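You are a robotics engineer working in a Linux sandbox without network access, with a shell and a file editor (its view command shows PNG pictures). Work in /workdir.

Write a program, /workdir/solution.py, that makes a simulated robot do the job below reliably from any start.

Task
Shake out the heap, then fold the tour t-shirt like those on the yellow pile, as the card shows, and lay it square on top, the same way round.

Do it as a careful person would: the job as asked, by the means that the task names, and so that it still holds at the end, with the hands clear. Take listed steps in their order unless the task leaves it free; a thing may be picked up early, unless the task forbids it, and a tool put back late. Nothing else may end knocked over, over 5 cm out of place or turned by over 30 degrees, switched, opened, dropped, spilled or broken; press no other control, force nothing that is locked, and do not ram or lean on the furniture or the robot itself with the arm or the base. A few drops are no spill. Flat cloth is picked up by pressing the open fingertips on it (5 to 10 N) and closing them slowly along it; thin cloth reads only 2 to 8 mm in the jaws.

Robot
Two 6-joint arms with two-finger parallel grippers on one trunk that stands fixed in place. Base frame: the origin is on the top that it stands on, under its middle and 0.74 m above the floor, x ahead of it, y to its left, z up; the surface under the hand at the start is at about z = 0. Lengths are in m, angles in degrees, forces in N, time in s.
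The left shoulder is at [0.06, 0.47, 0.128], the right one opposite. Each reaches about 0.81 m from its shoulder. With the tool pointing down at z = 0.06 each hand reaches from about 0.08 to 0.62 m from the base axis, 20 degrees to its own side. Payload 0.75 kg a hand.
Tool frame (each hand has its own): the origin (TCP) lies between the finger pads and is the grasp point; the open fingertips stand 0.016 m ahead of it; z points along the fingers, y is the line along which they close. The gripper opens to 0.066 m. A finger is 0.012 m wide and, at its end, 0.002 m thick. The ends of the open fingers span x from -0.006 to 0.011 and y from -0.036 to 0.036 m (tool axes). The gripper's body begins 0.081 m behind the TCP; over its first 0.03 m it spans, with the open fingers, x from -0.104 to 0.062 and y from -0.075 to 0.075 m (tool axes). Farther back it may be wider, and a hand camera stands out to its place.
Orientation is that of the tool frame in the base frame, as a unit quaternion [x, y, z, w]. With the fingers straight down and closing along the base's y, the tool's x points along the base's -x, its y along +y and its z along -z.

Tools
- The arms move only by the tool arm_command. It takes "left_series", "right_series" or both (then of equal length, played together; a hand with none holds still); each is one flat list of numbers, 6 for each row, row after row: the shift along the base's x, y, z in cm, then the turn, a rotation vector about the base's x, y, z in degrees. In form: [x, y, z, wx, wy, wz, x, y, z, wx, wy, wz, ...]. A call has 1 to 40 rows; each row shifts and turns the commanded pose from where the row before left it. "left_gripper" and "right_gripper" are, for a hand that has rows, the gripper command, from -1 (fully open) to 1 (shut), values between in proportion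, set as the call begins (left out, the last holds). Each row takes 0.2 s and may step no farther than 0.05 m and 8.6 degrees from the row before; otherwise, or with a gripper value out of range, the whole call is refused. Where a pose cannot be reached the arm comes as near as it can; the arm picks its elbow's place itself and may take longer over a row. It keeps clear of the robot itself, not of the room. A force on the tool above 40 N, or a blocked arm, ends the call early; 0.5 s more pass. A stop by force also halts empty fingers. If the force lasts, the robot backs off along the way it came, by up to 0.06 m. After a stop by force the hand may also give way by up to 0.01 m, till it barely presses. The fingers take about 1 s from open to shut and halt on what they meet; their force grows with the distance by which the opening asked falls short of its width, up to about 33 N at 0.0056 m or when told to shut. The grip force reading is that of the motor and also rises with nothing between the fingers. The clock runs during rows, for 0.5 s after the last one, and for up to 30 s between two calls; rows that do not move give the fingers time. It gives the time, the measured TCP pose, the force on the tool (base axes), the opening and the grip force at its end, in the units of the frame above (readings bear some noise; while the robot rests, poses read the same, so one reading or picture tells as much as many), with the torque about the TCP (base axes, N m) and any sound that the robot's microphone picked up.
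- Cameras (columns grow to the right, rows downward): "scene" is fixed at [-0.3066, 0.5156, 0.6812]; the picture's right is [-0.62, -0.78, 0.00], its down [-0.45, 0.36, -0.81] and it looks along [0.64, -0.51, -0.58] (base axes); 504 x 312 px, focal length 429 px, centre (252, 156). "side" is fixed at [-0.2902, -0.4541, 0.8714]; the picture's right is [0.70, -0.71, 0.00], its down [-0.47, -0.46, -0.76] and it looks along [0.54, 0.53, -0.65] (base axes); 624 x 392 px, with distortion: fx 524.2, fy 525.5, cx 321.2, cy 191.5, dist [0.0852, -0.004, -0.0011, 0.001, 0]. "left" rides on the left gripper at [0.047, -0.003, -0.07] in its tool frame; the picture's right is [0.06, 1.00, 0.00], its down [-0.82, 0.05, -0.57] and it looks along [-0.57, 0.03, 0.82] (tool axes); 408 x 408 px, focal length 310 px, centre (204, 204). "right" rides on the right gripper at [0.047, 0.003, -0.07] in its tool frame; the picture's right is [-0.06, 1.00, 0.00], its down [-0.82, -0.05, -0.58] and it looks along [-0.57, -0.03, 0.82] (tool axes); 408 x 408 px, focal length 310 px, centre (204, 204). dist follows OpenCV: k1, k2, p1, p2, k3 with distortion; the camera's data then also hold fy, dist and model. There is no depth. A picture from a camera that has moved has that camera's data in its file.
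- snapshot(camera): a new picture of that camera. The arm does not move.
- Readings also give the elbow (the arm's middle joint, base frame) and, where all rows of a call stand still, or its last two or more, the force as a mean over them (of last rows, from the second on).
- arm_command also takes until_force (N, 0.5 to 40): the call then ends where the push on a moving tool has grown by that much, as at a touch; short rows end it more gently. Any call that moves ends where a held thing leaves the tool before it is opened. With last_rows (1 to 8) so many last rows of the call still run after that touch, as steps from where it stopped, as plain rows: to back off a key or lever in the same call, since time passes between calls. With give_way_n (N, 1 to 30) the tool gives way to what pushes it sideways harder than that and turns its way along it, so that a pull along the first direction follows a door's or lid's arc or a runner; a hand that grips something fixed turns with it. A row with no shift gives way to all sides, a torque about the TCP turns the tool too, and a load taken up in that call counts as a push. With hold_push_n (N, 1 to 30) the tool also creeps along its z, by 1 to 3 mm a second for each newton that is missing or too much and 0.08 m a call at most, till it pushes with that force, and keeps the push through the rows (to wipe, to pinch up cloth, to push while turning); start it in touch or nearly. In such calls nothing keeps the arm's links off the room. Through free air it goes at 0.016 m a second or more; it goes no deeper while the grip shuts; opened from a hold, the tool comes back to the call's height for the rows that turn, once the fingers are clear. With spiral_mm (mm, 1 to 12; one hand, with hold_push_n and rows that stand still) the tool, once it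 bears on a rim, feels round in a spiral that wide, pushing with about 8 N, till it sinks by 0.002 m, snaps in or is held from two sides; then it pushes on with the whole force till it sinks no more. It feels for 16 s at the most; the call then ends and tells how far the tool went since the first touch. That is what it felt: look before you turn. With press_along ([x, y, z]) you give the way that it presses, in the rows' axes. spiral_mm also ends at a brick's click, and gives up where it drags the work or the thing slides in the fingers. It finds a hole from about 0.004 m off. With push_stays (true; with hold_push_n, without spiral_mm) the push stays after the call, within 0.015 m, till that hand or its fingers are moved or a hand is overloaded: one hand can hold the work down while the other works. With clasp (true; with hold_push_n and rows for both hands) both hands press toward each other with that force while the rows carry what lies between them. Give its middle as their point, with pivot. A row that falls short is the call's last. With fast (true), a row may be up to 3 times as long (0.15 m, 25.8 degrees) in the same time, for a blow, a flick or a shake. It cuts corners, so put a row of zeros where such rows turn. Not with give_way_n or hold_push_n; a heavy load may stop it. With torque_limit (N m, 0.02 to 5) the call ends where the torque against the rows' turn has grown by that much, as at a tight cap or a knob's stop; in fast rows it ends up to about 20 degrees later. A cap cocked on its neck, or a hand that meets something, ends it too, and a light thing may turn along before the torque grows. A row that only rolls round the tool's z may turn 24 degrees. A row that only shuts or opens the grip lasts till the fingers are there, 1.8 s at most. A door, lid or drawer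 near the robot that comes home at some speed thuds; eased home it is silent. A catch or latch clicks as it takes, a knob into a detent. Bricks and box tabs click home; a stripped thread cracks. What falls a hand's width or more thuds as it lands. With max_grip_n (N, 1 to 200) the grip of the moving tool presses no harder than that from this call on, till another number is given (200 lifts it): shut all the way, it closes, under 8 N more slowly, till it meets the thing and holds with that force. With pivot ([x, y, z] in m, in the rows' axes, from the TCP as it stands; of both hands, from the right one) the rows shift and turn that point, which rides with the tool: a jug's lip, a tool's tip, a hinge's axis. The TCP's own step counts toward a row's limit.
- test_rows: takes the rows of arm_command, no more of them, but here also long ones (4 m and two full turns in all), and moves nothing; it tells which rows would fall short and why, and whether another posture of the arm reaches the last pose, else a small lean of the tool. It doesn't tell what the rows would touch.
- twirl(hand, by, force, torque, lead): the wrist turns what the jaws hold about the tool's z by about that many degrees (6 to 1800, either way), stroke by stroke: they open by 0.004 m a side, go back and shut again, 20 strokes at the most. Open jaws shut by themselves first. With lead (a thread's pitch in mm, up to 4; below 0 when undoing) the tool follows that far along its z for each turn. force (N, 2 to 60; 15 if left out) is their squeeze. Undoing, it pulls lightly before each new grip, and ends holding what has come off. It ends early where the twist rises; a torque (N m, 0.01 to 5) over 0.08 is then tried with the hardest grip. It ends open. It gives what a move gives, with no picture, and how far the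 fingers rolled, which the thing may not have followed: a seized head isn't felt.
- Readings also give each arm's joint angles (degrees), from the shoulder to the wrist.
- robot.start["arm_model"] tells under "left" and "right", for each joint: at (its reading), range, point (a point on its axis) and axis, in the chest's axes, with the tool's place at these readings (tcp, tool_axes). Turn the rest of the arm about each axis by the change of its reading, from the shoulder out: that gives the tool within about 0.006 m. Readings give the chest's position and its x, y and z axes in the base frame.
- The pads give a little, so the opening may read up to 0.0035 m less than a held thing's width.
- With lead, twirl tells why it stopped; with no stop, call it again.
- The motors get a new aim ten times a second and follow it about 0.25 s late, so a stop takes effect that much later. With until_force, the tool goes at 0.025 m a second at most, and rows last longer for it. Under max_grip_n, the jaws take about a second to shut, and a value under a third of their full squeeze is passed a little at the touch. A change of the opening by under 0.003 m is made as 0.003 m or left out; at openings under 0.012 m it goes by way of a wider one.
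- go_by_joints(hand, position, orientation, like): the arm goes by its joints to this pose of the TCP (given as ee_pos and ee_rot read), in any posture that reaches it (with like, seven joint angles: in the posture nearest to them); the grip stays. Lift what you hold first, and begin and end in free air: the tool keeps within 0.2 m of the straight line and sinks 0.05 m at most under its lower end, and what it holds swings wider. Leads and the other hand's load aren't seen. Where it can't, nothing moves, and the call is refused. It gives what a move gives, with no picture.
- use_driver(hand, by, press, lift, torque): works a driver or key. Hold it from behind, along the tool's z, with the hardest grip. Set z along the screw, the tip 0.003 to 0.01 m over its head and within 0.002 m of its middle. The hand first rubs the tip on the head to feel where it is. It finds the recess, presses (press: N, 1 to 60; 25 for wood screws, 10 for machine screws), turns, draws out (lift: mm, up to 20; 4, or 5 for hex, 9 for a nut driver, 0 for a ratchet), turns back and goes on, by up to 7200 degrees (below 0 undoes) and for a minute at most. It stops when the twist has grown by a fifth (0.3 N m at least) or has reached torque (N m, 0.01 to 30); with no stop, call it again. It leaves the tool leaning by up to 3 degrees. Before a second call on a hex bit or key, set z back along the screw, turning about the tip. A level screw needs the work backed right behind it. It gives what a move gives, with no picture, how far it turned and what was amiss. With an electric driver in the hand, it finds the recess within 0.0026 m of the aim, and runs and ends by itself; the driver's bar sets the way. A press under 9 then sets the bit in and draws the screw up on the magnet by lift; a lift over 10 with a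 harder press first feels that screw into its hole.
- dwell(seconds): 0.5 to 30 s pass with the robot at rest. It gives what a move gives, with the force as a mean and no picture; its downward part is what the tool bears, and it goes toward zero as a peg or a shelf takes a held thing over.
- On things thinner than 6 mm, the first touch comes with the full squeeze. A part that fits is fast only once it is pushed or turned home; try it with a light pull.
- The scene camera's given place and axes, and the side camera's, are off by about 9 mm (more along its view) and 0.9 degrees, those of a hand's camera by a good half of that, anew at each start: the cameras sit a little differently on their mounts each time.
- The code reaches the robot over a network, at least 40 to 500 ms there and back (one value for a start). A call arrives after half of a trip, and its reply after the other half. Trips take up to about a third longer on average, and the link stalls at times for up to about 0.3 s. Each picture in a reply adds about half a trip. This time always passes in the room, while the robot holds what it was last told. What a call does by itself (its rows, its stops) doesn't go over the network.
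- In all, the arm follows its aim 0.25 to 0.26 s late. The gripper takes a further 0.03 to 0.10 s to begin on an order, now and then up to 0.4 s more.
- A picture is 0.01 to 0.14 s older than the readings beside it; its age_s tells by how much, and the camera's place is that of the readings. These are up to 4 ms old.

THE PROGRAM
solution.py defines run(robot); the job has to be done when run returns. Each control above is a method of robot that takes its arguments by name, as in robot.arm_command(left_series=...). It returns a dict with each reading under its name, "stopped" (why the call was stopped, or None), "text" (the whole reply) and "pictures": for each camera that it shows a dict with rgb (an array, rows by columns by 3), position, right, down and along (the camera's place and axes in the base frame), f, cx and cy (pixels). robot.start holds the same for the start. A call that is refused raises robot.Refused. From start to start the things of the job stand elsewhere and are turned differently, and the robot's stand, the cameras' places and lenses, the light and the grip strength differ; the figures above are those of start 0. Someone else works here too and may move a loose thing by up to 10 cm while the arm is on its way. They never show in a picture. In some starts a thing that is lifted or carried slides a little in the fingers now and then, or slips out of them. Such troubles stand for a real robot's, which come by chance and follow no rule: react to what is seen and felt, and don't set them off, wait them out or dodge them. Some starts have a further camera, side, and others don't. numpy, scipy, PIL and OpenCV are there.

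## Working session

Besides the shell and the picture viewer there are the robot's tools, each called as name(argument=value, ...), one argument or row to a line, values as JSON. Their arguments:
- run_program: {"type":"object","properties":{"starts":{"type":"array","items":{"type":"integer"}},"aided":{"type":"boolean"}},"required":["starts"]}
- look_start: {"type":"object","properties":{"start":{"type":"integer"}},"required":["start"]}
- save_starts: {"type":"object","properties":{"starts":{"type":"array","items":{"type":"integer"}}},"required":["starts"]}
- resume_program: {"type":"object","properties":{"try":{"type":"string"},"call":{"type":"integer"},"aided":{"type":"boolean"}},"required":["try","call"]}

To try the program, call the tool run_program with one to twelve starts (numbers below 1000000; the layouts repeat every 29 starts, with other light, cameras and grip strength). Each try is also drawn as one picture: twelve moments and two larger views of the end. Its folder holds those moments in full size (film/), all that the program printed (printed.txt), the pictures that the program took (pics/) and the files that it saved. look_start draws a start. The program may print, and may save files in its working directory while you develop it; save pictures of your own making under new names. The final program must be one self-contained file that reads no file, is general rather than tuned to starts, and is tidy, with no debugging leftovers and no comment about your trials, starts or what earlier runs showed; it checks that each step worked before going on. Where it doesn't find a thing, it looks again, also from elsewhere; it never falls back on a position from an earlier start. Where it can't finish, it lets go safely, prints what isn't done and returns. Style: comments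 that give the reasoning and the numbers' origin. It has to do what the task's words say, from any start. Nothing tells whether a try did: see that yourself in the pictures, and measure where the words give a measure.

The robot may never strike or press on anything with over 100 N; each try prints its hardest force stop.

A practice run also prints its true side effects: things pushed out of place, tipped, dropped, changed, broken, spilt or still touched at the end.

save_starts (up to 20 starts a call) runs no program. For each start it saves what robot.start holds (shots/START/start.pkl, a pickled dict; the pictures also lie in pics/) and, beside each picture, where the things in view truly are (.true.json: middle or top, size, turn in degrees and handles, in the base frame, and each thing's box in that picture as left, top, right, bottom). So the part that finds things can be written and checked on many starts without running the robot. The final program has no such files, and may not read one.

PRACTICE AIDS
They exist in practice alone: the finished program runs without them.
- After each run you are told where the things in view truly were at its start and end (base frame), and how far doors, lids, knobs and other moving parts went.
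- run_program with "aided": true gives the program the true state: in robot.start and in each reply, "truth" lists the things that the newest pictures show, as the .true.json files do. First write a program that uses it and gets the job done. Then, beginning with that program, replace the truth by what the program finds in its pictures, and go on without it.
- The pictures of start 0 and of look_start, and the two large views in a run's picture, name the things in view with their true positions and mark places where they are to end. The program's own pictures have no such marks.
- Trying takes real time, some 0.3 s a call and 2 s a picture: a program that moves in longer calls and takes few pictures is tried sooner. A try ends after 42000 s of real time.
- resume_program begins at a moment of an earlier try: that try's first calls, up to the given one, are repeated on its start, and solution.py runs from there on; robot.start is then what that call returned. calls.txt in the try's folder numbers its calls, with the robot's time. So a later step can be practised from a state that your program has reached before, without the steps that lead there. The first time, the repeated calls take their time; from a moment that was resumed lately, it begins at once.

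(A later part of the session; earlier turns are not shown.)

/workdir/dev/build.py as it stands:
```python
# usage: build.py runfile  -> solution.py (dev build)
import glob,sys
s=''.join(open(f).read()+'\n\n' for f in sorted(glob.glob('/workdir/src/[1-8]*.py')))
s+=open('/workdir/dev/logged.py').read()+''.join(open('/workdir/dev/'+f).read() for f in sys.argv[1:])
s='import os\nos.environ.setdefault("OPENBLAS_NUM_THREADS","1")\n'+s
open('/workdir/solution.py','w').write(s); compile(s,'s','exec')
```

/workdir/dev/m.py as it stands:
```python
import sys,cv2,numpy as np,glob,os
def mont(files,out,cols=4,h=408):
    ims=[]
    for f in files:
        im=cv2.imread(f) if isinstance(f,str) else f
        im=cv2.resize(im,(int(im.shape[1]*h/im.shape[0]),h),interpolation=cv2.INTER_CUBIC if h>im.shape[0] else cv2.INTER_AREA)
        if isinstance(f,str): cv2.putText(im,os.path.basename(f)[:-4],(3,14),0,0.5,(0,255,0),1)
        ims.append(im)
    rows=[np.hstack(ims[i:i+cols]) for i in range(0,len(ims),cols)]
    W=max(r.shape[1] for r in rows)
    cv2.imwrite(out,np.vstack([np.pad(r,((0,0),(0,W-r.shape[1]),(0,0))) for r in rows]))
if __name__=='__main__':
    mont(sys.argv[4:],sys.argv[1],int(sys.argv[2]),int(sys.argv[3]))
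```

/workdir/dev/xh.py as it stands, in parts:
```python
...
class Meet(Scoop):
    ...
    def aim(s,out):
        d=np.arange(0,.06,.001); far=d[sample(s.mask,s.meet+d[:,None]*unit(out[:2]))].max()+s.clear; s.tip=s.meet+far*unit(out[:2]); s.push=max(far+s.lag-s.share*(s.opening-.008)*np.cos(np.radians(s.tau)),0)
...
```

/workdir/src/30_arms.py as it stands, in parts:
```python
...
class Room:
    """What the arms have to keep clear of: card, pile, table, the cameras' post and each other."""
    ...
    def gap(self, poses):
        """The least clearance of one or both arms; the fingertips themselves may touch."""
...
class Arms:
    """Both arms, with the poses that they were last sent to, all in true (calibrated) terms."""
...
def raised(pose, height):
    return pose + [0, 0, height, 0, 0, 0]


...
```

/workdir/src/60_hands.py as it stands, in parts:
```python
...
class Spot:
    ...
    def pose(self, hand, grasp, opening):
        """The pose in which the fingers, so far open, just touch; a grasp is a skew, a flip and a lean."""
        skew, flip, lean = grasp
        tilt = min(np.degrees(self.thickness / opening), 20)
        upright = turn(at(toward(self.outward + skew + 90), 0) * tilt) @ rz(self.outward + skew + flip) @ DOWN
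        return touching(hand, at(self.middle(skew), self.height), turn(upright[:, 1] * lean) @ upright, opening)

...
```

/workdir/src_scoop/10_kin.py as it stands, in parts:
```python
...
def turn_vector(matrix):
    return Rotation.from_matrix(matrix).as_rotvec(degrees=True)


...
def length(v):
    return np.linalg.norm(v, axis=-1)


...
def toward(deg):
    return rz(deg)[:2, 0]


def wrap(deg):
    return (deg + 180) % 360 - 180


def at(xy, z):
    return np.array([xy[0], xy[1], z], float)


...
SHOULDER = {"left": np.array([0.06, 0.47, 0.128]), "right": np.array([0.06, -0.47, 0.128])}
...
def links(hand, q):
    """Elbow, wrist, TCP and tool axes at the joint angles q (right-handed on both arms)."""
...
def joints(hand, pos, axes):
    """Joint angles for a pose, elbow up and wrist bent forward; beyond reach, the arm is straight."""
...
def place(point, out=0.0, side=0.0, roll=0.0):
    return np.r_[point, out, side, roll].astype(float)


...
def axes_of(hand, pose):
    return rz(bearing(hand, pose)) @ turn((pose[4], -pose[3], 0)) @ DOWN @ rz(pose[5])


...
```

```bash
cd /workdir/dev; cat r20.py; echo ------; cat r21.py; echo ------; cat r22.py; echo -----; cat rl.py; echo -----; cat logged.py; echo ----; cat ex.py; echo ---; cat f1.py; echo; cat lib.py
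```

```text
# r20.py round "[starts]" : states after diagonal lays
from r5 import *
ims=[]; r=sys.argv[1]
for n in eval(sys.argv[2]):
    S=stages(n,r)
    for i,s in enumerate(S):
        if s['stage']!='keep': continue
        kept='spots' in s; t=s if kept or i+1==len(S) else S[i+1]
        im,q=topview(t,(.56,.55,-.06,-.17),res=.0018)
        if 'lie' in t: cv2.polylines(im,[np.array([q(p) for p in t['lie'].place(SHIRT.corners)])],True,(255,255,255) if t['rep']['rec'] else (0,0,0),1)
        cv2.putText(im,'%d t%.0f %.2f %s'%(n,s['t'],s['tr']['lies_open'],'KEEP' if kept else ''),(3,18),0,.6,(255,255,255),2); ims.append(im)
print(len(ims)); mont(ims,'/workdir/view/a.jpg',5,344)
------
# r21.py round "[starts]" : states after side lays
from r5 import *
ims=[]; r=sys.argv[1]
for n in eval(sys.argv[2]):
    S=stages(n,r)
    for i,s in enumerate(S):
        if s['stage']!='spread' or 'lie' not in s or not i: continue
        p=S[i-1]
        if not('spots' in p and(p['stage']=='keep' or p['stage']=='spread' and len(p['spots'])==2)): continue
        im,q=topview(s,(.58,.55,-.06,-.15),res=.0016); R=s['rep']
        cv2.polylines(im,[np.array([q(p) for p in s['lie'].place(SHIRT.corners)])],True,(255,255,255) if R['rec'] else (0,0,0),1)
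        cv2.putText(im,'%d t%.0f %.2f %s'%(n,s['t'],s['tr']['lies_open'],'FLAT' if R['flat'] else ''),(3,18),0,.7,(255,255,255),2); ims.append(im)
print(len(ims)); mont(ims,'/workdir/view/a.jpg',4,400)
------
# r22.py round : stops and reach warnings with the planned path
from r5 import *
np.set_printoptions(precision=3,suppress=True,linewidth=220); r0=sys.argv[1]
for n in lanes(r0):
    aim=None; C=Calibration(['left','right','scene','side']); R=Room()
    for e in L(n,r0):
        if e[0]=='note' and e[3][0]=='cal': C.errors=e[4]['errors']
        if e[0] not in('start','arm_command','go_by_joints'): continue
        r=e[4]; M={h:(np.array(r[h+'_ee_pos']),Rotation.from_quat(r[h+'_ee_rot']).as_matrix()) for h in HANDS}
        if e[0]=='start': aim=dict(M); continue
        if e[0]=='go_by_joints': aim[e[3]['hand']]=(np.array(e[3]['position']),Rotation.from_quat(e[3]['orientation']).as_matrix()); continue
        k=max(len(e[3].get(h+'_series',[])) for h in HANDS)//6; rows=[]
        for i in range(k):
            for h in HANDS:
                if h+'_series' in e[3]: w=np.array(e[3][h+'_series'][6*i:6*i+6]); aim[h]=(aim[h][0]+w[:3]/100,turn(w[3:])@aim[h][1])
            rows.append(dict(aim))
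        if r.get('stopped') or 'out of reach' in r['text']:
            print('==',n,'t%.0f'%e[1],k,r['text'].split('time_s')[0][:330].replace('\n',' '))
            if len(sys.argv)>2 and n in eval(sys.argv[2]):
                for i,a in enumerate(rows):
                    P={h:pose_of(h,*C.true_tool(h,*a[h])) for h in HANDS}; print('  ',i+1,*[np.r_[P[h][:3]*1e3,P[h][3:]].round().astype(int) for h in HANDS],'q',joints('left',*a['left']).round().astype(int),'gap %.0f %.0f'%(1e3*R.gap(P),1e3*R.between(*(R.balls(h,P[h]) for h in HANDS))))
                print('   end',*[pose_of(h,*C.true_tool(h,*M[h])) for h in HANDS],r['left_joint angles'])
        if r.get('stopped'): aim=dict(M)
-----
from lib import *
def L(n,r='007'): return read_log(f'/workdir/runs/{r}_start{n}/log.pkl' if r[0]=='0' else f'/tmp/{r}{n}.pkl')
def lanes(r): return sorted(int(f.split('start')[-1].split('/')[0]) for f in glob.glob(f'/workdir/runs/{r}_start*/log.pkl'))
if __name__=='__main__':
  for n in eval(sys.argv[2]) if len(sys.argv)>2 else lanes(sys.argv[1]):
    G=L(n,sys.argv[1]); o=['== %d wall %.0f min sim %.0f:'%(n,(G[-1][2]-G[0][2])/60,G[-1][1])]
    for k,t,w,a,r in G:
        if k!='note':
            if r.get('stopped'): o.append('STOP(%s)'%r['stopped'][:40])
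            if 'out of reach' in r.get('text',''): o.append('REACH')
            continue
        if a[0]=='cal': o.append('cal(%d,%.2f)'%(r['fit'][0],r['fit'][1]*1e3))
        if a[0]=='pinch': o.append('%.0f:P[%s]'%(t,' '.join('%s%.1f'%(h[0],r['w'][h]*1e3) for h in r['w'])))
        if a[0]=='look' and r['truth'] and a[1] not in('trail','hang','drag'): o.append('L[%s %.2f]'%(a[1][:5] if a[1]!='spread' else '',r['truth'].get('lies_open',-1)))
        if a[0]=='spread': o.append('m%.2f%s'%(r['matched'],'^' if r['up'] else ''))
        if a[0]=='trouble': o.append('T(%s)'%r['text'][:40])
        if a[0]=='say': o.append(str(a[1]))
        if a[0]=='error': o.append('|'.join(r['text'].strip().split('\n')[-4:]))
    print(*o)
-----
import os,pickle,time
class Logged:
    """Wraps the robot: every call goes to log.pkl (a stream of pickles)."""
    def __init__(s,robot,path='log.pkl'):
        s.r=robot; s.start=robot.start; s.Refused=robot.Refused; s.f=open(path,'wb'); s.truth={}; s.t=0; s.until=1e18; s.put('start',{},robot.start)
    def put(s,kind,args,r):
        s.t=r.get('time_s',s.t); r=dict(r)
        for t in r.get('truth') or []:
            k=t['name']
            if not(k.startswith('folded') and t['centre'][2]<.02): s.truth[k]=t
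        r['pictures']={k:{**p,'rgb':cv2.imencode('.jpg',np.ascontiguousarray(p['rgb']),[1,98,cv2.IMWRITE_JPEG_SAMPLING_FACTOR,cv2.IMWRITE_JPEG_SAMPLING_FACTOR_444])[1]} for k,p in (r.get('pictures') or {}).items()}
        pickle.dump((kind,s.t,time.time(),args,r),s.f); s.f.flush()
    def note(s,*a,**k):
        pickle.dump(('note',s.t,time.time(),a,k),s.f); s.f.flush()
    def __getattr__(s,name):
        fn=getattr(s.r,name)
        def call(**k):
            if time.time()>s.until: raise TimeoutError('wall')
            r=fn(**k); s.put(name,k,r); return r
        return call
def read_log(path):
    f=open(path,'rb'); o=[]
    while True:
        try: e=pickle.load(f)
        except Exception: return o
        if e[0]!='note':
            for p in e[4]['pictures'].values(): p['rgb']=cv2.imdecode(p['rgb'],1)
        o.append(e)
----
"""Experiment helpers on the stand-in."""
from fake import *
from cloth import quick
import traceback,multiprocessing as mp
Calibration.fit=lambda s,P:(0,0)
def flatness(c):
    """rms and max miss of the sheet from its best rigid flat place; face (+1 print up)"""
    x=c.x.astype(float); best=None
    for up in (1,-1):
        u=c.uv*[up,1]; w=np.ones(c.N)
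        for _ in range(8):
            mu,mx=np.average(u,0,w),np.average(x[:,:2],0,w); H=((u-mu)*w[:,None]).T@(x[:,:2]-mx); a=np.degrees(np.arctan2(H[0,1]-H[1,0],H[0,0]+H[1,1]))
            L=Lie(mx-rz(a)[:2,:2]@mu,a+90); d=length(L.place(u)-x[:,:2]); w=1/(1+(d/.01)**2)
        if best is None or w.sum()>best[0]: best=(w.sum(),(d>.015).mean(),d.max(),up,L)
    return best[1:]
def shot(F,txt,size=230):
    im=quick(F.c,centre=(.27,.15,0),sc=size*1.35,size=size); cv2.putText(im,txt,(2,12),0,.42,(255,255,255),1); return im
def fastjob(F,cls=None):
    """A job with the table known without a survey."""
    J=(cls or Job)(F); J.eyes.wood={k:np.log((122*F.cast[k][1]+6)/(80*F.cast[k][2]+6)) for k in F.cast}
    p=Pile.__new__(Pile); p.lie=Lie(F.pile[0],F.pile[1]+90); p.width,p.length,p.height=.205,.23,.04; p.label=at(p.lie.place((0,-.032)),.04)
    T=Top.__new__(Top); T.yellow=np.zeros(MAP_SHAPE,bool); x,y=GRID[...,0],GRID[...,1]; q=(GRID-F.card[0])@rz(F.card[1])[:2,:2]
    T.seen=(x>-.08)&(x<.72)&(y<.55)&(length(GRID)>.047)&(length(GRID-[.06,.47])>.1)&~((abs(q[...,0])<.21)&(q[...,1]>-.0965))
    J.table=Table(p,T); J.arms.room=J.table.room; return J
def pool(fn,args,cols,size=230,out='a'):
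    def show(r): mont([i for o in r for i in o],'/workdir/view/%s.jpg'%out,cols,size)
    with mp.Pool(2,maxtasksperchild=4) as p: r=p.map(fn,args,1)
    show(r); return r
import copy
def freeze(F,J):
    c=F.c; memo={id(c):c,id(F.st):F.st,id(F.woodtex):F.woodtex,id(J.table):J.table,id(J.arms.room):J.arms.room,id(F.start):F.start}
    return copy.deepcopy((F,J),memo),c.x.copy(),c.V.np.copy(),c.BOX.np.copy(),c.PR.np.copy()
def thaw(S):
    (F,J),x,v,b,p=S; (F,J),*_=freeze(F,J); F.c.x[:]=x; F.c.V.np[:]=v; F.c.BOX.np[:]=b; F.c.PR.np[:]=p; F.c.nb=0; return F,J
def params(F,rng):
    F.c.PR.np[:5]=9.81*rng.uniform(.012,.018)**3,rng.uniform(.35,.7),rng.uniform(.35,.8),np.exp(rng.uniform(np.log(.4),np.log(5))),rng.uniform(.015,.06)
OUT={'H':-45,'S':13}
def key(lie,kind,side,inset):
    uv=(HEM if kind=='H' else SLEEVE)-toward(OUT[kind])*inset; d=toward(OUT[kind])*[side,1]
    return lie.place(uv*[side,1]),heading(lie.axes@d)
def es(fn,x0,sig,gens,pop,reps,tag):
    """fn((x,seed)) -> cost"""
    rng=np.random.default_rng(1); x=np.array(x0,float); s=np.array(sig,float); s0=s.copy()
    with mp.Pool(2) as p:
        for g in range(gens):
            Z=rng.normal(size=(pop//2,len(x))); Z=np.vstack([Z,-Z,0*Z[:1]]); X=x+Z*s
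            C=np.reshape(p.map(fn,[(y,g*reps+r) for y in X for r in range(reps)],reps),(len(X),reps)).mean(1); k=np.argsort(C)[:pop//3]; w=np.log(len(k)+.5)-np.log(np.arange(1,len(k)+1)); w/=w.sum()
            x=x+(w@Z[k])*s; s=np.maximum(s*np.sqrt(.8+.2*(w@Z[k]**2)),.25*s0)
            print(g,'mean %.3f med %.3f best %.3f'%(C[-1],np.median(C),C.min()),x.round(3).tolist(),flush=True)
---
from ex import *
import lib
lib.BOTH_HALVES=0
def one(a):
    n,V=a if isinstance(a,tuple) else (a,{}); old={k:getattr(lib,k) for k in V}; vars(lib).update(V)
    F=Fake(n%29,n//29,aided=False,flat=((.27,-.05),90,1)); J=fastjob(F); L=J.table.layout; F.c.flat(L.origin,L.way,-1); F.c.run(20); params(F,np.random.default_rng(n)); D=Folder(J); S=Stacker(J); ims=[]; log=[]; I=lambda x:(np.array(x)*1e3).round().astype(int).tolist()
    def rec(t): ims.append(cv2.resize(quick(F.c,centre=(*F.c.x[:,:2].mean(0),0),sc=420,size=240),(240,240))); cv2.putText(ims[-1],'%d %s'%(n,t),(2,12),0,.42,(255,255,255),1)
    pin=J.hands.pinch
    def pin2(sp):
        rec(''); pin(sp); log.append('/'.join('%.0f,%.0f'%(J.hands.skew(h,sp[h].outward-90),length(J.arms.pose[h][3:5])) for h in sp))
    J.hands.pinch=pin2
    def strip(way): s=Oblong(J.look(.005),way); log.append(I(s.widths[::4])); J.table.pile.width=s.widths.max(); return s
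    D.strip=strip
    def fin(): F.idle(.5); x=J.table.pile.lie.local(F.c.x[:,:2])*1e3; rec('u %.0f %.0f v %.0f %.0f z %.0f'%(x[:,0].min(),x[:,0].max(),x[:,1].min(),x[:,1].max(),F.c.x[:,2].max()*1e3)); m=S.misses(); log.append([I(x) for x in m]); return m
    try:
        way=D.fold_hem(D.fold_sides(Spread(J.look()).lie).way); b=Oblong(J.look(.01),way); x=b.lie.local(F.c.x[:,:2]); log.append('len %.0f hem %.0f'%(b.length*1e3,1e3*(x[F.c.uv[:,1]<.001,1].mean()-b.length)))
        J.table.pile.width=b.widths.max(); S.carry(way,.04); S.lay_again(fin()[0],.04); fin()
    except Exception as x: log.append([l.strip() for l in traceback.format_exc().split('\n')[-4:]] if not isinstance(x,Trouble) else x); rec('err')
    print(n,'t%.0f'%F.t,{k:v for k,v in F.warn.items()},*log,flush=True); vars(lib).update(old); return (ims[1:5]+ims[6:]+[ims[0]*0]*5)[:5]
if __name__=='__main__': pool(one,eval(sys.argv[1]),10,190)

import os
os.environ.setdefault('OPENBLAS_NUM_THREADS','1')
import glob,pickle,json,sys,time
for _f in sorted(glob.glob('/workdir/src/[1-8]*.py')): exec(compile(open(_f).read(),_f,'exec'))
np.set_printoptions(precision=3,suppress=True,linewidth=220)
sys.path.insert(0,'/workdir/dev')
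from m import mont
exec(open('/workdir/dev/logged.py').read())
```

```bash
cd /workdir/dev; python3 rl.py 011 2>&1 | cut -c1-1500
```

```text
== 0 wall 141 min sim 272: cal(1527,0.27) L[ 0.17] m0.23 24:P[l9.0] 197 44:P[l4.7] 509 56:P[r2.5] L[keep 0.57] m0.23 L[ 0.57] m0.35 sleeve 79:P[l2.2] 461 93:P[l2.5] 480 107:P[l3.4] 515 119:P[r2.5] L[keep 0.62] m0.45^ L[ 0.63] m0.46^ sleeve 142:P[l2.5] 487 154:P[r2.5] L[keep 0.63] m0.45 L[ 0.63] m0.47 tip 177:P[l2.2] 506 188:P[r2.2] L[keep 0.53] m0.35 L[ 0.53] m0.36 tip 212:P[l2.5] 496 223:P[r3.1] L[keep 0.31] m0.27 L[ 0.31] m0.23 tip 247:P[l3.4] 521 259:P[r2.2] END wall
== 1 wall 141 min sim 289: cal(1608,0.27) L[ 0.17] m0.18 32:P[l5.2] 238 47:P[l2.2] 477 62:P[l3.0] 500 74:P[r2.6] L[keep 0.63] m0.47 99:P[l2.6] L[ 0.87] m1.00^ side 122:P[l2.6 r2.2] L[ 0.94] m1.17 m1.17 145:P[l4.1 r2.2] L[side- 0.69] m0.68 m0.68 161:P[l2.6 r1.9] L[side1 0.47] O472[179, 181, 192] 178:P[l3.3 r4.4] c[3, 9] L[hem 0.25] O237[186, 193, 189] pile1 209:P[l4.4 r5.6] L[stack 0.24] O233[186, 192, 190] pile1 230:P[l6.7 r5.9] L[end 0.26] T(the print does not show on top) pile0 back 271:P[l6.7] 414 289:P[l3.0] END wall
== 2 wall 142 min sim 315: cal(1732,0.24) L[ 0.17] m0.20 30:P[l7.0] 222 49:P[l2.5] 459 64:P[l2.7] 494 76:P[r3.0] L[keep 0.59] m0.47 L[ 0.59] m0.48 sleeve REACH 102:P[l2.5] 477 117:P[l3.0] 508 129:P[r2.2] L[keep 0.62] m0.45^ 153:P[l2.5] L[ 0.91] m0.90 side 177:P[l2.7 r2.2] L[ 0.91] m0.86 side 200:P[l4.3 r2.2] L[ 0.92] m1.12^ side 223:P[l2.5 r2.5] L[ 0.98] m1.23 m1.23 246:P[l2.5 r2.2] L[side- 0.74] m0.72 m0.72 261:P[l2.2 r2.2] L[side1 0.52] O481[182, 200, 218] 277:P[l4.7 r3.0] c[-23, -4] L[hem 0.27] O236[201, 212, 217] pile1 300:P[l3.7 r0.0] L[stack 0.27] O233[202, 212, 218] pile1 315:P[l4.3 r3.0] END wall
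== 3 wall 142 min sim 309: cal(1749,0.29) L[ 0.17] m0.18 29:P[l9.2] 254 44:P[l3.1] 505 57:P[r2.5] L[keep 0.56] m0.50 77:P[l2.5] L[ 0.63] m0.47^ sleeve 101:P[l2.2] 500 114:P[r2.5] L[keep 0.62] m0.50 134:P[l2.3] L[ 0.95] m1.28^ side 158:P[l3.2 r2.2] L[ 0.90] m0.90 side 181:P[l2.9 r2.3] L[ 0.96] m1.03 side 205:P[l3.2 r2.2] L[ 0.96] m0.98 side 228:P[l1.6 r2.3] L[ 0.89] m0.83^ sleeve 251:P[l2.3] 485 266:P[l2.3] 488 279:P[r2.3] L[keep 0.55] m0.47 299:P[l2.2] END wall
== 4 wall 141 min sim 286: cal(1665,0.34) L[ 0.17] m0.19 37:P[l9.2] 246 58:P[l2.6] 519 71:P[r3.3] L[keep 0.56] m0.43 L[ 0.56] m0.43 tip 100:P[l2.2] 532 113:P[r3.0] L[keep 0.61] m0.58^ 136:P[l1.9] L[ 0.90] m0.97 side 162:P[l2.2 r1.9] L[ 0.95] m1.14 m1.14 187:P[l2.2 r2.2] L[side- 0.74] m0.75 m0.75 205:P[l2.2 r2.6] L[side1 0.50] O471[176, 198, 212] 227:P[l3.7 r4.1] c[8, -4] L[hem 0.26] O231[198, 206, 210] pile1 260:P[l4.1 r4.8] L[stack 0.26] O230[198, 206, 214] pile1 286:P[l4.4 r4.4] END wall
== 6 wall 95 min sim 254: cal(1459,0.36) L[ 0.17] m0.17 29:P[l10.8] 251 44:P[l2.9] 451 59:P[l3.1] 435 75:P[l3.1] 500 88:P[r3.1] L[keep 0.67] m0.63 108:P[l1.9] L[ 0.85] m0.82^ side 131:P[l2.6 r3.6] L[ 0.88] m0.72^ side 155:P[l1.9 r2.4] L[ 0.91] m0.99 m0.99 184:P[l2.9 r2.2] L[side- 0.69] m0.58 m0.58 200:P[l2.9 r1.9] L[side1 0.45] O471[172, 166, 176] STOP(stopped in row 17 (left hand): the arm w) 214:P[l47.8 r47.8] L[hem 0.45] O470[173, 167, 177] T(the sides are not folded to the pile's w) pile1 L[ 0.45] m0.48 tip 231:P[l0.0] T(a pinch came up empty) L[ 0.45] m0.48 tip 240:P[l0.0] T(a pinch came up empty) L[ 0.45] m0.48 tip 250:P[l0.0] T(a pinch came up empty) L[ 0.45] m0.49 END tmax
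== 8 wall 143 min sim 299: cal(1567,0.31) L[ 0.17] m0.22 26:P[l9.9] 221 42:P[l2.4] 515 54:P[r2.0] L[keep 0.58] m0.50 L[ 0.58] m0.53 sleeve REACH REACH 76:P[l0.0] T(a pinch came up empty) L[ 0.58] m0.52 tip 87:P[l2.7] 488 99:P[r2.7] L[keep 0.57] m0.42^ 118:P[l2.0] L[ 0.83] m0.60 side 146:P[l2.7 r1.7] L[ 0.95] m1.15 m1.15 STOP(stopped in row 4 (left hand): the force ) 169:P[l2.6 r2.4] L[side- 0.73] m0.75 m0.75 185:P[l3.1 r2.7] L[side1 0.49] O475[174, 188, 216] 205:P[l6.3 r3.6] c[-7, -5] L[hem 0.27] O232[195, 206, 215] pile1 229:P[l5.3 r3.1] L[stack 0.26] O228[196, 209, 215] pile1 249:P[l6.6 r3.7] L[stack 0.26] O226[197, 207, 214] pile1 272:P[l7.5 r7.0] L[end 0.26] off[4, -26] th37 out[0, 17, 16, 2] 299:P[l6.8 r4.6] END wall
== 11 wall 112 min sim 254: cal(1535,0.28) L[ 0.17] m0.19 26:P[l7.2] 266 40:P[l4.2] 511 53:P[r2.7] L[keep 0.65] m0.55 76:P[l2.7] L[ 0.85] m0.92^ side 98:P[l2.7 r1.5] L[ 0.87] m0.78 side 121:P[l2.7 r2.3] L[ 0.92] m0.95 m0.95 148:P[l2.3 r2.3] L[side- 0.70] m0.71 m0.71 163:P[l2.7 r2.3] L[side1 0.47] O484[166, 173, 204] 179:P[l2.3 r3.4] c[-18, -3] L[hem 0.25] O236[188, 194, 204] pile1 205:P[l1.9 r3.4] L[stack 0.25] O232[184, 194, 204] pile1 228:P[l6.1 r4.2] L[stack 0.25] O228[186, 198, 204] pile1 247:P[l4.6 r4.6] T(a hand has the shoulder without the hem) L[ 0.24] m0.35 END tmax
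== 18 wall 131 min sim 271: cal(1618,0.27) L[ 0.17] m0.20 26:P[l6.1] 233 46:P[l3.2] 449 61:P[l1.7] 497 74:P[r3.1] L[keep 0.54] m0.46^ L[ 0.54] m0.53^ sleeve 99:P[l1.9] 491 112:P[r2.0] L[keep 0.63] m0.50 L[ 0.63] m0.48 tip 140:P[l5.3] 481 154:P[l3.2] 470 169:P[l2.4] 480 182:P[r1.9] L[keep 0.52] m0.37 L[ 0.52] m0.35 tip 206:P[l2.6] 463 226:P[l2.6] 451 241:P[l3.1] 494 254:P[r2.0] L[keep 0.55] m0.37^ L[ 0.54] m0.38^ END tmax
== 21 wall 141 min sim 280: cal(1370,0.30) L[ 0.17] m0.17 26:P[l9.1] 230 46:P[l4.2] 528 58:P[r2.3] L[keep 0.45] m0.41 L[ 0.45] m0.42 tip 81:P[l2.0] 504 93:P[r2.0] L[keep 0.55] m0.42^ 111:P[l2.0] L[ 0.85] m0.69 side 134:P[l2.6 r2.5] L[ 0.95] m0.98 m0.99 156:P[l2.5 r2.9] L[side- 0.73] m0.74 m0.74 170:P[l3.0 r2.5] L[side1 0.50] O476[177, 195, 209] 188:P[l3.8 r3.2] c[-11, -5] L[hem 0.26] O236[196, 204, 210] pile1 215:P[l3.4 r3.4] L[stack 0.26] O232[196, 202, 210] pile1 235:P[l5.5 r6.2] L[end 0.24] T(the print does not show on top) pile0 back 269:P[l6.2] 420 280:P[l30.0] END wall
== 23 wall 142 min sim 288: cal(1651,0.35) L[ 0.17] m0.17 28:P[l9.5] 221 44:P[l3.8] 504 56:P[r2.3] L[keep 0.67] m0.63 L[ 0.67] m0.60 sleeve 87:P[l2.7] 531 100:P[r2.3] L[keep 0.60] m0.41^ 120:P[l2.5] L[ 0.94] m1.03 m1.04 143:P[l2.3 r2.1] L[side- 0.71] m0.70 m0.70 159:P[l2.5 r2.7] L[side1 0.49] O474[173, 188, 211] 176:P[l4.0 r3.8] c[0, -6] L[hem 0.25] O231[194, 200, 198] pile1 201:P[l3.4 r4.4] L[stack 0.25] O230[194, 203, 201] pile1 222:P[l4.4 r4.2] L[stack 0.25] O226[194, 203, 204] pile1 246:P[l5.3 r7.1] L[end 0.24] T(the print does not show on top) pile0 back 279:P[l6.9] END wall
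== 28 wall 138 min sim 272: cal(1634,0.27) L[ 0.17] m0.20 25:P[l9.2] 225 39:P[l1.9] 551 51:P[r1.9] L[keep 0.54] m0.36 L[ 0.54] m0.37 tip 74:P[l2.7] 488 86:P[r2.2] L[keep 0.37] m0.30 L[ 0.37] m0.31 tip 110:P[l2.4] 511 122:P[r1.9] L[keep 0.58] m0.42 L[ 0.58] m0.41 tip 146:P[l2.4] 477 161:P[l3.5] 464 176:P[l3.5] 457 188:P[r2.4] L[keep 0.44] m0.49 L[ 0.44] m0.50 tip 210:P[l2.4] 452 228:P[l4.1] 466 243:P[l2.4] 451 255:P[r4.9] L[keep 0.43] m0.28 L[ 0.43] m0.30 END tmax
```

```bash
cd /workdir/dev; cat r5.py; python3 r20.py 011 "[0,1,2,3,4,6,8,11,18,21,23,28]"; cp /workdir/view/a.jpg /workdir/view/b.jpg; python3 r21.py 011 "[0,1,2,3,4,6,8,11,18,21,23,28]"
```

```text
# r5.py round "[starts]" : results of side lays (raw top views)
from r3 import *
def topview(s,box=(.62,.53,-.06,-.17),res=.001,z=.004,marks=True):
    x1,y1,x0,y0=box; sh=(int((x1-x0)/res),int((y1-y0)/res)); G=np.stack(np.meshgrid(x1-res*np.arange(sh[0]),y1-res*np.arange(sh[1]),indexing='ij'),-1); tot=np.zeros(sh,np.float32)+1e-9; im=np.zeros(sh+(3,),np.float32)
    for p in s['P']:
        if p.name not in HANDS: continue
        f=lambda a:p.onto(a,np.array([x1,y1,z]),(0,-res,0),(-res,0,0),sh); ex=yellowness(p.rgb)-s['wood'][p.name]
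        w=(f(shrink(ex>-.11,3).astype(np.float32))>.99)+1e-4*(f(np.ones(ex.shape,np.float32))>.99); w=w*np.exp(-12*length(G-p.pos[:2])/p.pos[2])*1e6
        wood=np.median(p.rgb[abs(ex)<.04][:,0]) if (abs(ex)<.04).any() else 150
        im+=w[...,None]*f(p.rgb)*(165/wood); tot+=w
    im=(im/tot[...,None])[...,::-1].clip(0,255).astype(np.uint8).copy(); q=lambda p:(int(round((y1-p[1])/res)),int(round((x1-p[0])/res)))
    if marks and s['tr'] and 'own_corners' in s['tr']:
        for i,c in enumerate(s['tr']['own_corners']+[s['tr']['neck']]): cv2.circle(im,q(c),3,[(0,0,255),(255,0,255),(255,0,0),(255,255,0),(255,255,255)][i],-1)
    if marks:
        for sp in s.get('spots',{}).values(): a,b=tipsof(sp); cv2.line(im,q(a),q(b),(0,160,0),2)
    return im,q
if __name__=='__main__':
    ims=[]
    for n in eval(sys.argv[2]):
        for s in stages(n,sys.argv[1]):
            if s['stage']=='spread' and 'rep' in s and eval(sys.argv[3],{'o':s['tr']['lies_open'],'t':s['t']}):
                im,q=topview(s,res=.0015); cv2.putText(im,'%d t%.0f %.2f'%(n,s['t'],s['tr']['lies_open']),(3,18),0,.7,(255,255,255),2); ims.append(im)
    print(len(ims)); c=int(sys.argv[4]); mont(ims,'/workdir/view/a.jpg',c,min(450,int(2000/c)))
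30
25
```

View /workdir/view/b.jpg

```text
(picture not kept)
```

View /workdir/view/a.jpg

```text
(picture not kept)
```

```bash
cd /workdir/dev; cat > p1.py <<'EOF'
def run(robot):
    rng=np.random.default_rng(int(os.getcwd().split('start')[-1].split('_')[0])); A=Arms(robot); out=[]; t0=time.time()
    while len(out)<500 and time.time()-t0<420:
        h='left'; r=rng.uniform(.115,.26); b=rng.uniform(-135,-20); p=place(at(SHOULDER[h][:2]+r*toward(b),.015),rng.uniform(-42,10),rng.uniform(-35,35),rng.uniform(-165,165))
        ax=axes_of(h,p); q=joints(h,p[:3],ax)
        if not(136<q[2]<158) or A.room.gap({h:p})<0 or q[4]*np.cos(np.radians(q[3]))<15 or abs(q[5])>172: continue
        path=list(np.linspace(A.pose[h],raised(p,.09),7))+[raised(p,.05),p]; aim=[(x[:3],axes_of(h,x)) for x in path]
        rows=np.array([np.r_[(b[0]-a[0])*100,turn_vector(b[1]@a[1].T)] for a,b in zip(aim,aim[1:])])
        try: rep=robot.test_rows(left_series=rows.ravel().round(4).tolist())
        except robot.Refused as x: rep={'text':'REFUSED '+str(x)}
        out.append((p,q,{k:v for k,v in rep.items() if k!='pictures'}))
    pickle.dump(out,open('probe.pkl','wb'))
EOF
python3 build.py p1.py; python3 r22.py 011 "[2,8]" | cut -c1-330
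```

```text
== 2 t99 16 
   1 [ 353  312  458   34   -6 -142] [188 -64 465  44  22 143] q [ -22  -13   65  -11   97 -139] gap 152 376
   2 [ 337  314  426   31   -4 -122] [197 -88 450  40  20 138] q [ -25  -18   74   -7   95 -119] gap 171 384
   3 [ 320  316  394   27   -1 -102] [ 205 -112  435   36   18  134] q [ -29  -21   83   -3   93 -100] gap 192 396
   4 [303 318 362  24   2 -82] [ 213 -137  420   32   16  129] q [-33 -24  91   1  92 -81] gap 211 418
   5 [287 320 330  20   5 -62] [ 222 -161  405   28   14  124] q [-37 -27  98   4  90 -64] gap 225 420
   6 [270 323 298  17   7 -42] [ 230 -185  390   24   12  119] q [-41 -29 105   8  89 -46] gap 239 430
   7 [253 325 266  13  10 -22] [ 238 -209  375   20   10  114] q [-46 -30 112  11  88 -29] gap 255 453
   8 [237 327 234  10  13  -2] [ 247 -233  360   16    8  109] q [-51 -30 119  13  87 -13] gap 254 462
   9 [220 329 202   6  15  19] [ 255 -257  345   12    6  105] q [-56 -30 125  15  86   3] gap 219 465
   10 [203 331 170   2  18  39] [ 263 -282  330    8    4  100] q [-61 -29 130  17  84  19] gap 188 481
   11 [187 333 138  -1  21  59] [ 272 -306  315    4    2   95] q [-67 -27 136  18  82  35] gap 50 514
   12 [170 335 106  -5  24  79] [ 280 -330  300    0    0   90] q [-72 -23 140  19  79  50] gap 34 539
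   13 [170 335  67  -5  24  79] [ 280 -330  300    0    0   90] q [-72 -17 145  20  70  47] gap 22 547
   14 [170 335  28  -5  24  79] [ 280 -330  300    0    0   90] q [-72 -10 148  22  60  42] gap 22 558
   15 [170 335  14  -5  24  79] [ 280 -330  300    0    0   90] q [-72  -7 149  23  56  40] gap 22 563
   16 [170 335  14  -5  24  79] [ 280 -330  300    0    0   90] q [-72  -7 149  23  56  40] gap 22 563
   end [ 0.17   0.337  0.053 -5.159 22.573 78.819] [ 0.281 -0.326  0.302 -0.388 -0.976 90.475] [71.3, -15.3, 0.0, 146.3, -19.8, 66.2, -46.7]
== 6 t214 20 
== 8 t74 9 
   1 [ 332  320  413   29  -12 -143] [200 -98 444  38  19 136] q [ -18  -19   78  -16   94 -138] gap 179 413
   2 [ 295  330  336   19  -14 -125] [ 220 -156  408   29   14  125] q [ -17  -25   97  -18   92 -115] gap 222 460
   3 [ 257  341  260   10  -17 -106] [ 240 -214  372   19   10  113] q [-16 -28 113 -19  90 -91] gap 258 517
   4 [219 351 183   1 -20 -88] [ 260 -272  336   10    5  102] q [-17 -28 128 -19  87 -67] gap 208 578
   5 [182 361 106  -9 -22 -69] [ 280 -330  300    0    0   90] q [-20 -22 140 -18  80 -42] gap 29 617
   6 [182 361  67  -9 -22 -69] [ 280 -330  300    0    0   90] q [-20 -17 145 -18  71 -38] gap 23 630
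   7 [182 361  28  -9 -22 -69] [ 280 -330  300    0    0   90] q [-20 -10 148 -20  61 -35] gap 23 645
   8 [182 361  14  -9 -22 -69] [ 280 -330  300    0    0   90] q [-20  -7 149 -21  57 -33] gap 23 650
   9 [182 361  14  -9 -22 -69] [ 280 -330  300    0    0   90] q [-20  -7 149 -21  57 -33] gap 23 650
   end [  0.182   0.364   0.081  -8.489 -21.65  -68.75 ] [ 0.282 -0.327  0.3   -0.544 -1.151 90.403] [19.3, -19.9, 0.0, 143.7, 17.5, 73.6, 40.1]
== 8 t76 4 
   1 [182 360  -3  -9 -23 -69] [ 280 -330  300    0    0   90] q [-20  -3 150 -22  52 -31] gap 22 657
   2 [182 360 -20  -9 -23 -69] [ 280 -330  300    0    0   90] q [-20   1 151 -24  48 -28] gap 5 664
   3 [182 359 -37  -9 -23 -69] [ 280 -330  300    0    0   90] q [-20   6 151 -26  44 -25] gap -12 668
   4 [181 359 -54  -9 -23 -69] [ 280 -330  300    0    0   90] q [-20  11 151 -29  40 -22] gap -29 665
   end [  0.181   0.36    0.018  -8.221 -22.564 -69.18 ] [ 0.282 -0.327  0.3   -0.643 -1.208 90.38 ] [19.8, -8.0, 0.0, 149.1, 20.9, 57.8, 33.2]
== 8 t169 4 
   1 [ 25 287 -58  -7  -1 -10] [130 -27  14  -1   1  -9] q [-100    7  151   -2   29   -8] gap -29 144
   2 [ 25 287 -58  -7  -1 -10] [130 -27  13  -1   1  -9] q [-100    7  151   -2   29   -8] gap -30 144
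   3 [ 25 287 -59  -7  -1 -10] [130 -27  13  -1   1  -9] q [-100    7  151   -2   29   -8] gap -30 144
   4 [ 25 287 -59  -7  -1 -10] [130 -27  13  -1   1  -9] q [-100    7  151   -2   29   -8] gap -30 144
   end [ 0.03   0.282  0.019 -5.073 -0.312 -9.018] [ 0.133 -0.027  0.018 -0.48   0.548 -8.841] [98.6, -11.3, 0.0, 147.7, 0.3, 49.2, 8.9]
```

run_program(
  starts=[0,28],
  aided=true,
)

```text
start 0: the program ran to its end; ended at 36 s after 500 calls; force stops 0; side effects: none; picture: runs/020_start0/film.png
truly, at the start (base frame, m): tour t-shirt middle [0.127, 0.139, 0.035], its own corners (two of the hem, then the upper outer ends) [[0.102, 0.199, 0.001], [0.149, 0.148, 0.001], [0.115, 0.033, 0.002], [0.087, 0.115, 0.001]], the middle of its top edge [0.106, 0.124, 0.078], 17% lying open; orange patch plug middle [0.278, -0.539, 0.007], turned 11.0 degrees; orange patch plug middle [0.242, -0.539, 0.007], turned 172.0 degrees; red patch plug middle [0.203, -0.539, 0.007], turned 8.0 degrees; orange patch lead middle [0.26, -0.65, 0.003]; folding card middle [0.556, -0.136, 0.133], turned -95.0 degrees; folded tour t-shirt middle [0.061, -0.228, 0.031], turned -74.0 degrees
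truly, at the end (base frame, m): tour t-shirt middle [0.127, 0.139, 0.035], its own corners (two of the hem, then the upper outer ends) [[0.102, 0.199, 0.001], [0.149, 0.148, 0.001], [0.115, 0.033, 0.002], [0.087, 0.115, 0.001]], the middle of its top edge [0.106, 0.124, 0.078], 17% lying open; orange patch plug middle [0.278, -0.539, 0.007], turned 11.0 degrees; orange patch plug middle [0.242, -0.539, 0.007], turned 172.0 degrees; red patch plug middle [0.203, -0.539, 0.007], turned 8.0 degrees; orange patch lead middle [0.26, -0.65, 0.003]; folding card middle [0.556, -0.136, 0.133], turned -95.0 degrees; folded tour t-shirt middle [0.061, -0.228, 0.031], turned -74.0 degrees

start 28: the program ran to its end; ended at 43 s after 500 calls; force stops 0; side effects: none; picture: runs/020_start28/film.png
truly, at the start (base frame, m): tour t-shirt middle [0.177, 0.189, 0.035], its own corners (two of the hem, then the upper outer ends) [[0.152, 0.249, 0.001], [0.199, 0.198, 0.001], [0.165, 0.083, 0.002], [0.137, 0.165, 0.001]], the middle of its top edge [0.156, 0.174, 0.078], 17% lying open; orange patch plug middle [0.328, -0.489, 0.007], turned 11.0 degrees; orange patch plug middle [0.292, -0.489, 0.007], turned 172.0 degrees; red patch plug middle [0.253, -0.489, 0.007], turned 8.0 degrees; orange patch lead middle [0.31, -0.6, 0.003]; red patch plug middle [0.217, -0.489, 0.007], turned 155.0 degrees; red patch lead middle [0.235, -0.6, 0.003]; folded tour t-shirt middle [0.158, -0.17, 0.031], turned -89.0 degrees; folded tour t-shirt middle [0.153, -0.176, 0.01], turned -92.0 degrees; folding card middle [0.594, -0.083, 0.133], turned -90.0 degrees
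truly, at the end (base frame, m): tour t-shirt middle [0.177, 0.189, 0.035], its own corners (two of the hem, then the upper outer ends) [[0.152, 0.249, 0.001], [0.199, 0.198, 0.001], [0.165, 0.083, 0.002], [0.137, 0.165, 0.001]], the middle of its top edge [0.156, 0.174, 0.078], 17% lying open; orange patch plug middle [0.328, -0.489, 0.007], turned 11.0 degrees; orange patch plug middle [0.292, -0.489, 0.007], turned 172.0 degrees; red patch plug middle [0.253, -0.489, 0.007], turned 8.0 degrees; orange patch lead middle [0.31, -0.6, 0.003]; red patch plug middle [0.217, -0.489, 0.007], turned 155.0 degrees; red patch lead middle [0.235, -0.6, 0.003]; folded tour t-shirt middle [0.158, -0.17, 0.031], turned -89.0 degrees; folded tour t-shirt middle [0.153, -0.176, 0.01], turned -92.0 degrees; folding card middle [0.594, -0.083, 0.133], turned -90.0 degrees
```

```bash
cd /workdir/dev; cat > p2.py <<'EOF'
from lib import *
import collections,re
O=sum((pickle.load(open('/workdir/runs/020_start%d/probe.pkl'%n,'rb')) for n in(0,28)),[])
print(O[0][2]); C=collections.Counter(re.sub(r'[-\d.]+','#',o[2]['text'])[:260] for o in O)
for k,v in C.most_common(8): print(v,k)
for o in O[1:8]: print(o[0],o[1].round(),o[2]['text'][:400])
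EOF
python3 p2.py
```

```text
{'stopped': None, 'text': 'every row is in reach', 'every row is in reach': '', 'truth': [{'name': 'tour t-shirt', 'centre': [0.127, 0.139, 0.035], 'corners': [[0.241, 0.109, 0.003], [0.075, 0.224, 0.061], [0.03, 0.14, 0.034], [0.144, 0.016, 0.005]], 'top_z': 0.104, 'own_corners': [[0.102, 0.199, 0.001], [0.149, 0.148, 0.001], [0.115, 0.033, 0.002], [0.087, 0.115, 0.001]], 'lies_open': 0.17, 'neck': [0.106, 0.124, 0.078]}, {'name': 'orange patch plug', 'centre': [0.278, -0.539, 0.007], 'size': [0.014, 0.014, 0.068], 'yaw': 11.0, 'tilt': 90, 'foot_top_z': [0.0, 0.014]}, {'name': 'orange patch plug', 'centre': [0.242, -0.539, 0.007], 'size': [0.014, 0.014, 0.068], 'yaw': 172.0, 'tilt': 90, 'foot_top_z': [0.0, 0.014]}, {'name': 'red patch plug', 'centre': [0.203, -0.539, 0.007], 'size': [0.014, 0.014, 0.068], 'yaw': 8.0, 'tilt': 90, 'foot_top_z': [0.0, 0.014]}, {'name': 'orange patch lead', 'centre': [0.26, -0.65, 0.003], 'corners': [[0.276, -0.712, 0.002], [0.278, -0.571, 0.007], [0.242, -0.571, 0.007], [0.244, -0.712, 0.002]], 'top_z': 0.007}, {'name': 'folding card', 'centre': [0.556, -0.136, 0.133], 'size': [0.42, 0.193, 0.265], 'yaw': -95.0, 'tilt': 0, 'foot_top_z': [0.0, 0.265]}, {'name': 'folded tour t-shirt', 'centre': [0.061, -0.228, 0.031], 'size': [0.215, 0.244, 0.021], 'yaw': -74.0, 'tilt': 0, 'foot_top_z': [0.021, 0.041]}]}
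707 every row is in reach
123 left hand would fall short: row #, # (row #: the arm would meet the robot's body; short by # m and # degrees; no clear posture reaches the last pose from here)
90 left hand would fall short: row # (row #: the arm would meet the robot's body; short by # m and # degrees; no clear posture reaches the last pose from here; it does with the tool turned by [#, #, #] degrees about the base axes)
37 left hand would fall short: row #, # (row #: the arm would meet the robot's body; short by # m and # degrees; no clear posture reaches the last pose from here; it does with the tool turned by [#, #, #] degrees about the base axes)
18 left hand would fall short: row #, # (row #: the arm would meet the robot's body; short by # m and # degrees; another posture of the arm reaches the last pose)
10 left hand would fall short: row #, #, # (row #: joint # at its end (# is at the shoulder); short by # m and # degrees; another posture of the arm reaches the last pose)
3 left hand would fall short: row #, #, # (row #: the arm would meet the robot's body; short by # m and # degrees; no clear posture reaches the last pose from here)
3 left hand would fall short: row # (row #: the arm would meet the robot's body; short by # m and # degrees; another posture of the arm reaches the last pose)
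[ -0.104   0.304   0.015   2.585 -32.649  75.786] [-109.    2.  141.  -38.   56.  129.] every row is in reach
[  0.174   0.388   0.015 -13.844 -14.02  -25.513] [-21. -11. 151. -12.  57.  -3.] left hand would fall short: row 7, 8 (row 7: the arm would meet the robot's body; short by 0.034 m and 0.0 degrees; another posture of the arm reaches the last pose)
[  0.033   0.274   0.015 -11.096 -11.346 -35.766] [-89.  -4. 142. -11.  55. -19.] every row is in reach
[ -0.009   0.251   0.015   3.577 -30.9   -54.081] [-82.   0. 143. -37.  54.  -2.] every row is in reach
[  -0.02     0.273    0.015    6.99    -9.442 -130.187] [-102.  -13.  151.  -17.   38. -107.] every row is in reach
[  0.138   0.312   0.015   9.745  31.426 -13.185] [-99.  -9. 156.  40.  53. -79.] every row is in reach
[  0.193   0.293   0.015   6.467 -26.955  75.575] [-29.  -4. 147. -37.  49. 128.] every row is in reach
```

```bash
cd /workdir/dev; cat > p3.py <<'EOF'
from lib import *
import re
O=sum((pickle.load(open('/workdir/runs/020_start%d/probe.pkl'%n,'rb')) for n in(0,28)),[])
O=[o for o in O if 'body' in o[2]['text'] or 'every' in o[2]['text']]
bad=np.array(['body' in o[2]['text'] for o in O]); P=np.array([o[0] for o in O]); Q=np.array([o[1] for o in O]); R=Room(); h='left'
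im=np.full((640,1700,3),255,np.uint8)
def panel(k,x,y,xr,yr,name):
    for a,b,c in zip(x,y,bad): cv2.circle(im,(int(20+k*420+380*(a-xr[0])/(xr[1]-xr[0])),int(600-560*(b-yr[0])/(yr[1]-yr[0]))),2,(0,0,255) if c else (0,160,0),-1)
    cv2.putText(im,'%s x%s y%s'%(name,xr,yr),(20+k*420,20),0,.45,(0,0,0),1)
W=np.array([links(h,q)[1] for q in Q]); wr=length(W[:,:2]-SHOULDER[h][:2]); tr=length(P[:,:2]-SHOULDER[h][:2]); G=np.array([R.gap({h:p}) for p in P])
panel(0,wr,Q[:,2],(.1,.3),(135,160),'wrist r / elbow'); panel(1,tr,G,(.11,.26),(0,.08),'tcp r / gap'); panel(2,wrap(Q[:,5]),wr,(-180,180),(.1,.3),'q6 / wrist r'); panel(3,P[:,5],tr,(-180,180),(.11,.26),'roll/tcp r')
cv2.imwrite('/workdir/view/a.jpg',im)
# best single separating point of the tool
from scipy.optimize import minimize
AX=np.array([axes_of(h,p) for p in P]); best=[]
for x in np.arange(-.12,.121,.02):
  for y in (0,.03,.06,.075):
    for z in np.arange(-.2,.021,.02):
        d=np.min([length((P[:,:3]+AX@np.array([x,s*y,z]))[:,:2]-SHOULDER[h][:2]) for s in(1,-1)],0); o=np.argsort(d); e=np.cumsum(~bad[o])+(bad.sum()-np.cumsum(bad[o])); best.append((e.min(),x,y,z,d[o][e.argmin()]))
print(bad.sum(),len(bad)); print(np.array(sorted(best)[:8]))
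EOF
python3 p3.py
```

```text
280 987
[[ 77.      0.      0.03   -0.04    0.148]
 [ 85.      0.      0.03   -0.02    0.14 ]
 [ 92.      0.      0.03   -0.06    0.151]
 [105.      0.      0.03   -0.      0.133]
 [107.      0.      0.06   -0.04    0.128]
 [111.      0.      0.06   -0.02    0.123]
 [121.      0.      0.06   -0.06    0.134]
 [122.      0.      0.     -0.04    0.168]]
```

View /workdir/view/a.jpg

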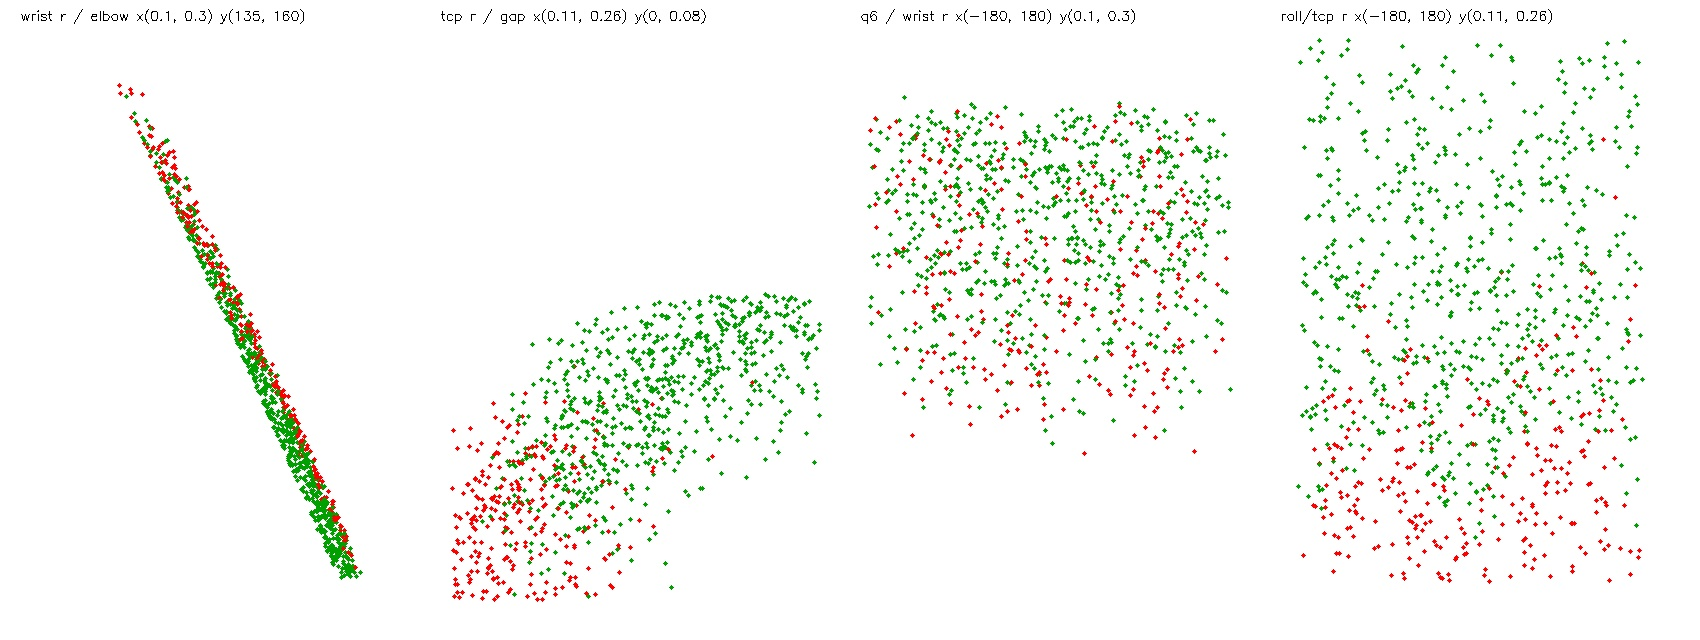

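```bash
cd /workdir/dev; cat > p4.py <<'EOF'
from lib import *
O=sum((pickle.load(open('/workdir/runs/020_start%d/probe.pkl'%n,'rb')) for n in(0,28)),[])
O=[o for o in O if 'body' in o[2]['text'] or 'every' in o[2]['text']]
bad=np.array(['body' in o[2]['text'] for o in O]); P=np.array([o[0] for o in O]); h='left'; AX=np.array([axes_of(h,p) for p in P])
F=np.array([(P[:,:3]+AX@np.array([0,s*.04,-.035]))[:,:2]-SHOULDER[h][:2] for s in(1,-1)]); X=F[length(F).argmin(0),np.arange(len(P))]
im=np.full((750,1350,3),255,np.uint8); q=lambda p:(int(600+p[0]*2700),int(30-p[1]*2700))
for p,c in zip(X,bad): cv2.circle(im,q(p),3,(0,0,255) if c else (0,160,0),-1)
for r in(.095,.13,.15,.17): cv2.circle(im,q((0,0)),int(r*2700),(0,0,0),1)
cv2.imwrite('/workdir/view/a.jpg',im)
EOF
python3 p4.py
```

```text
(no output)
```

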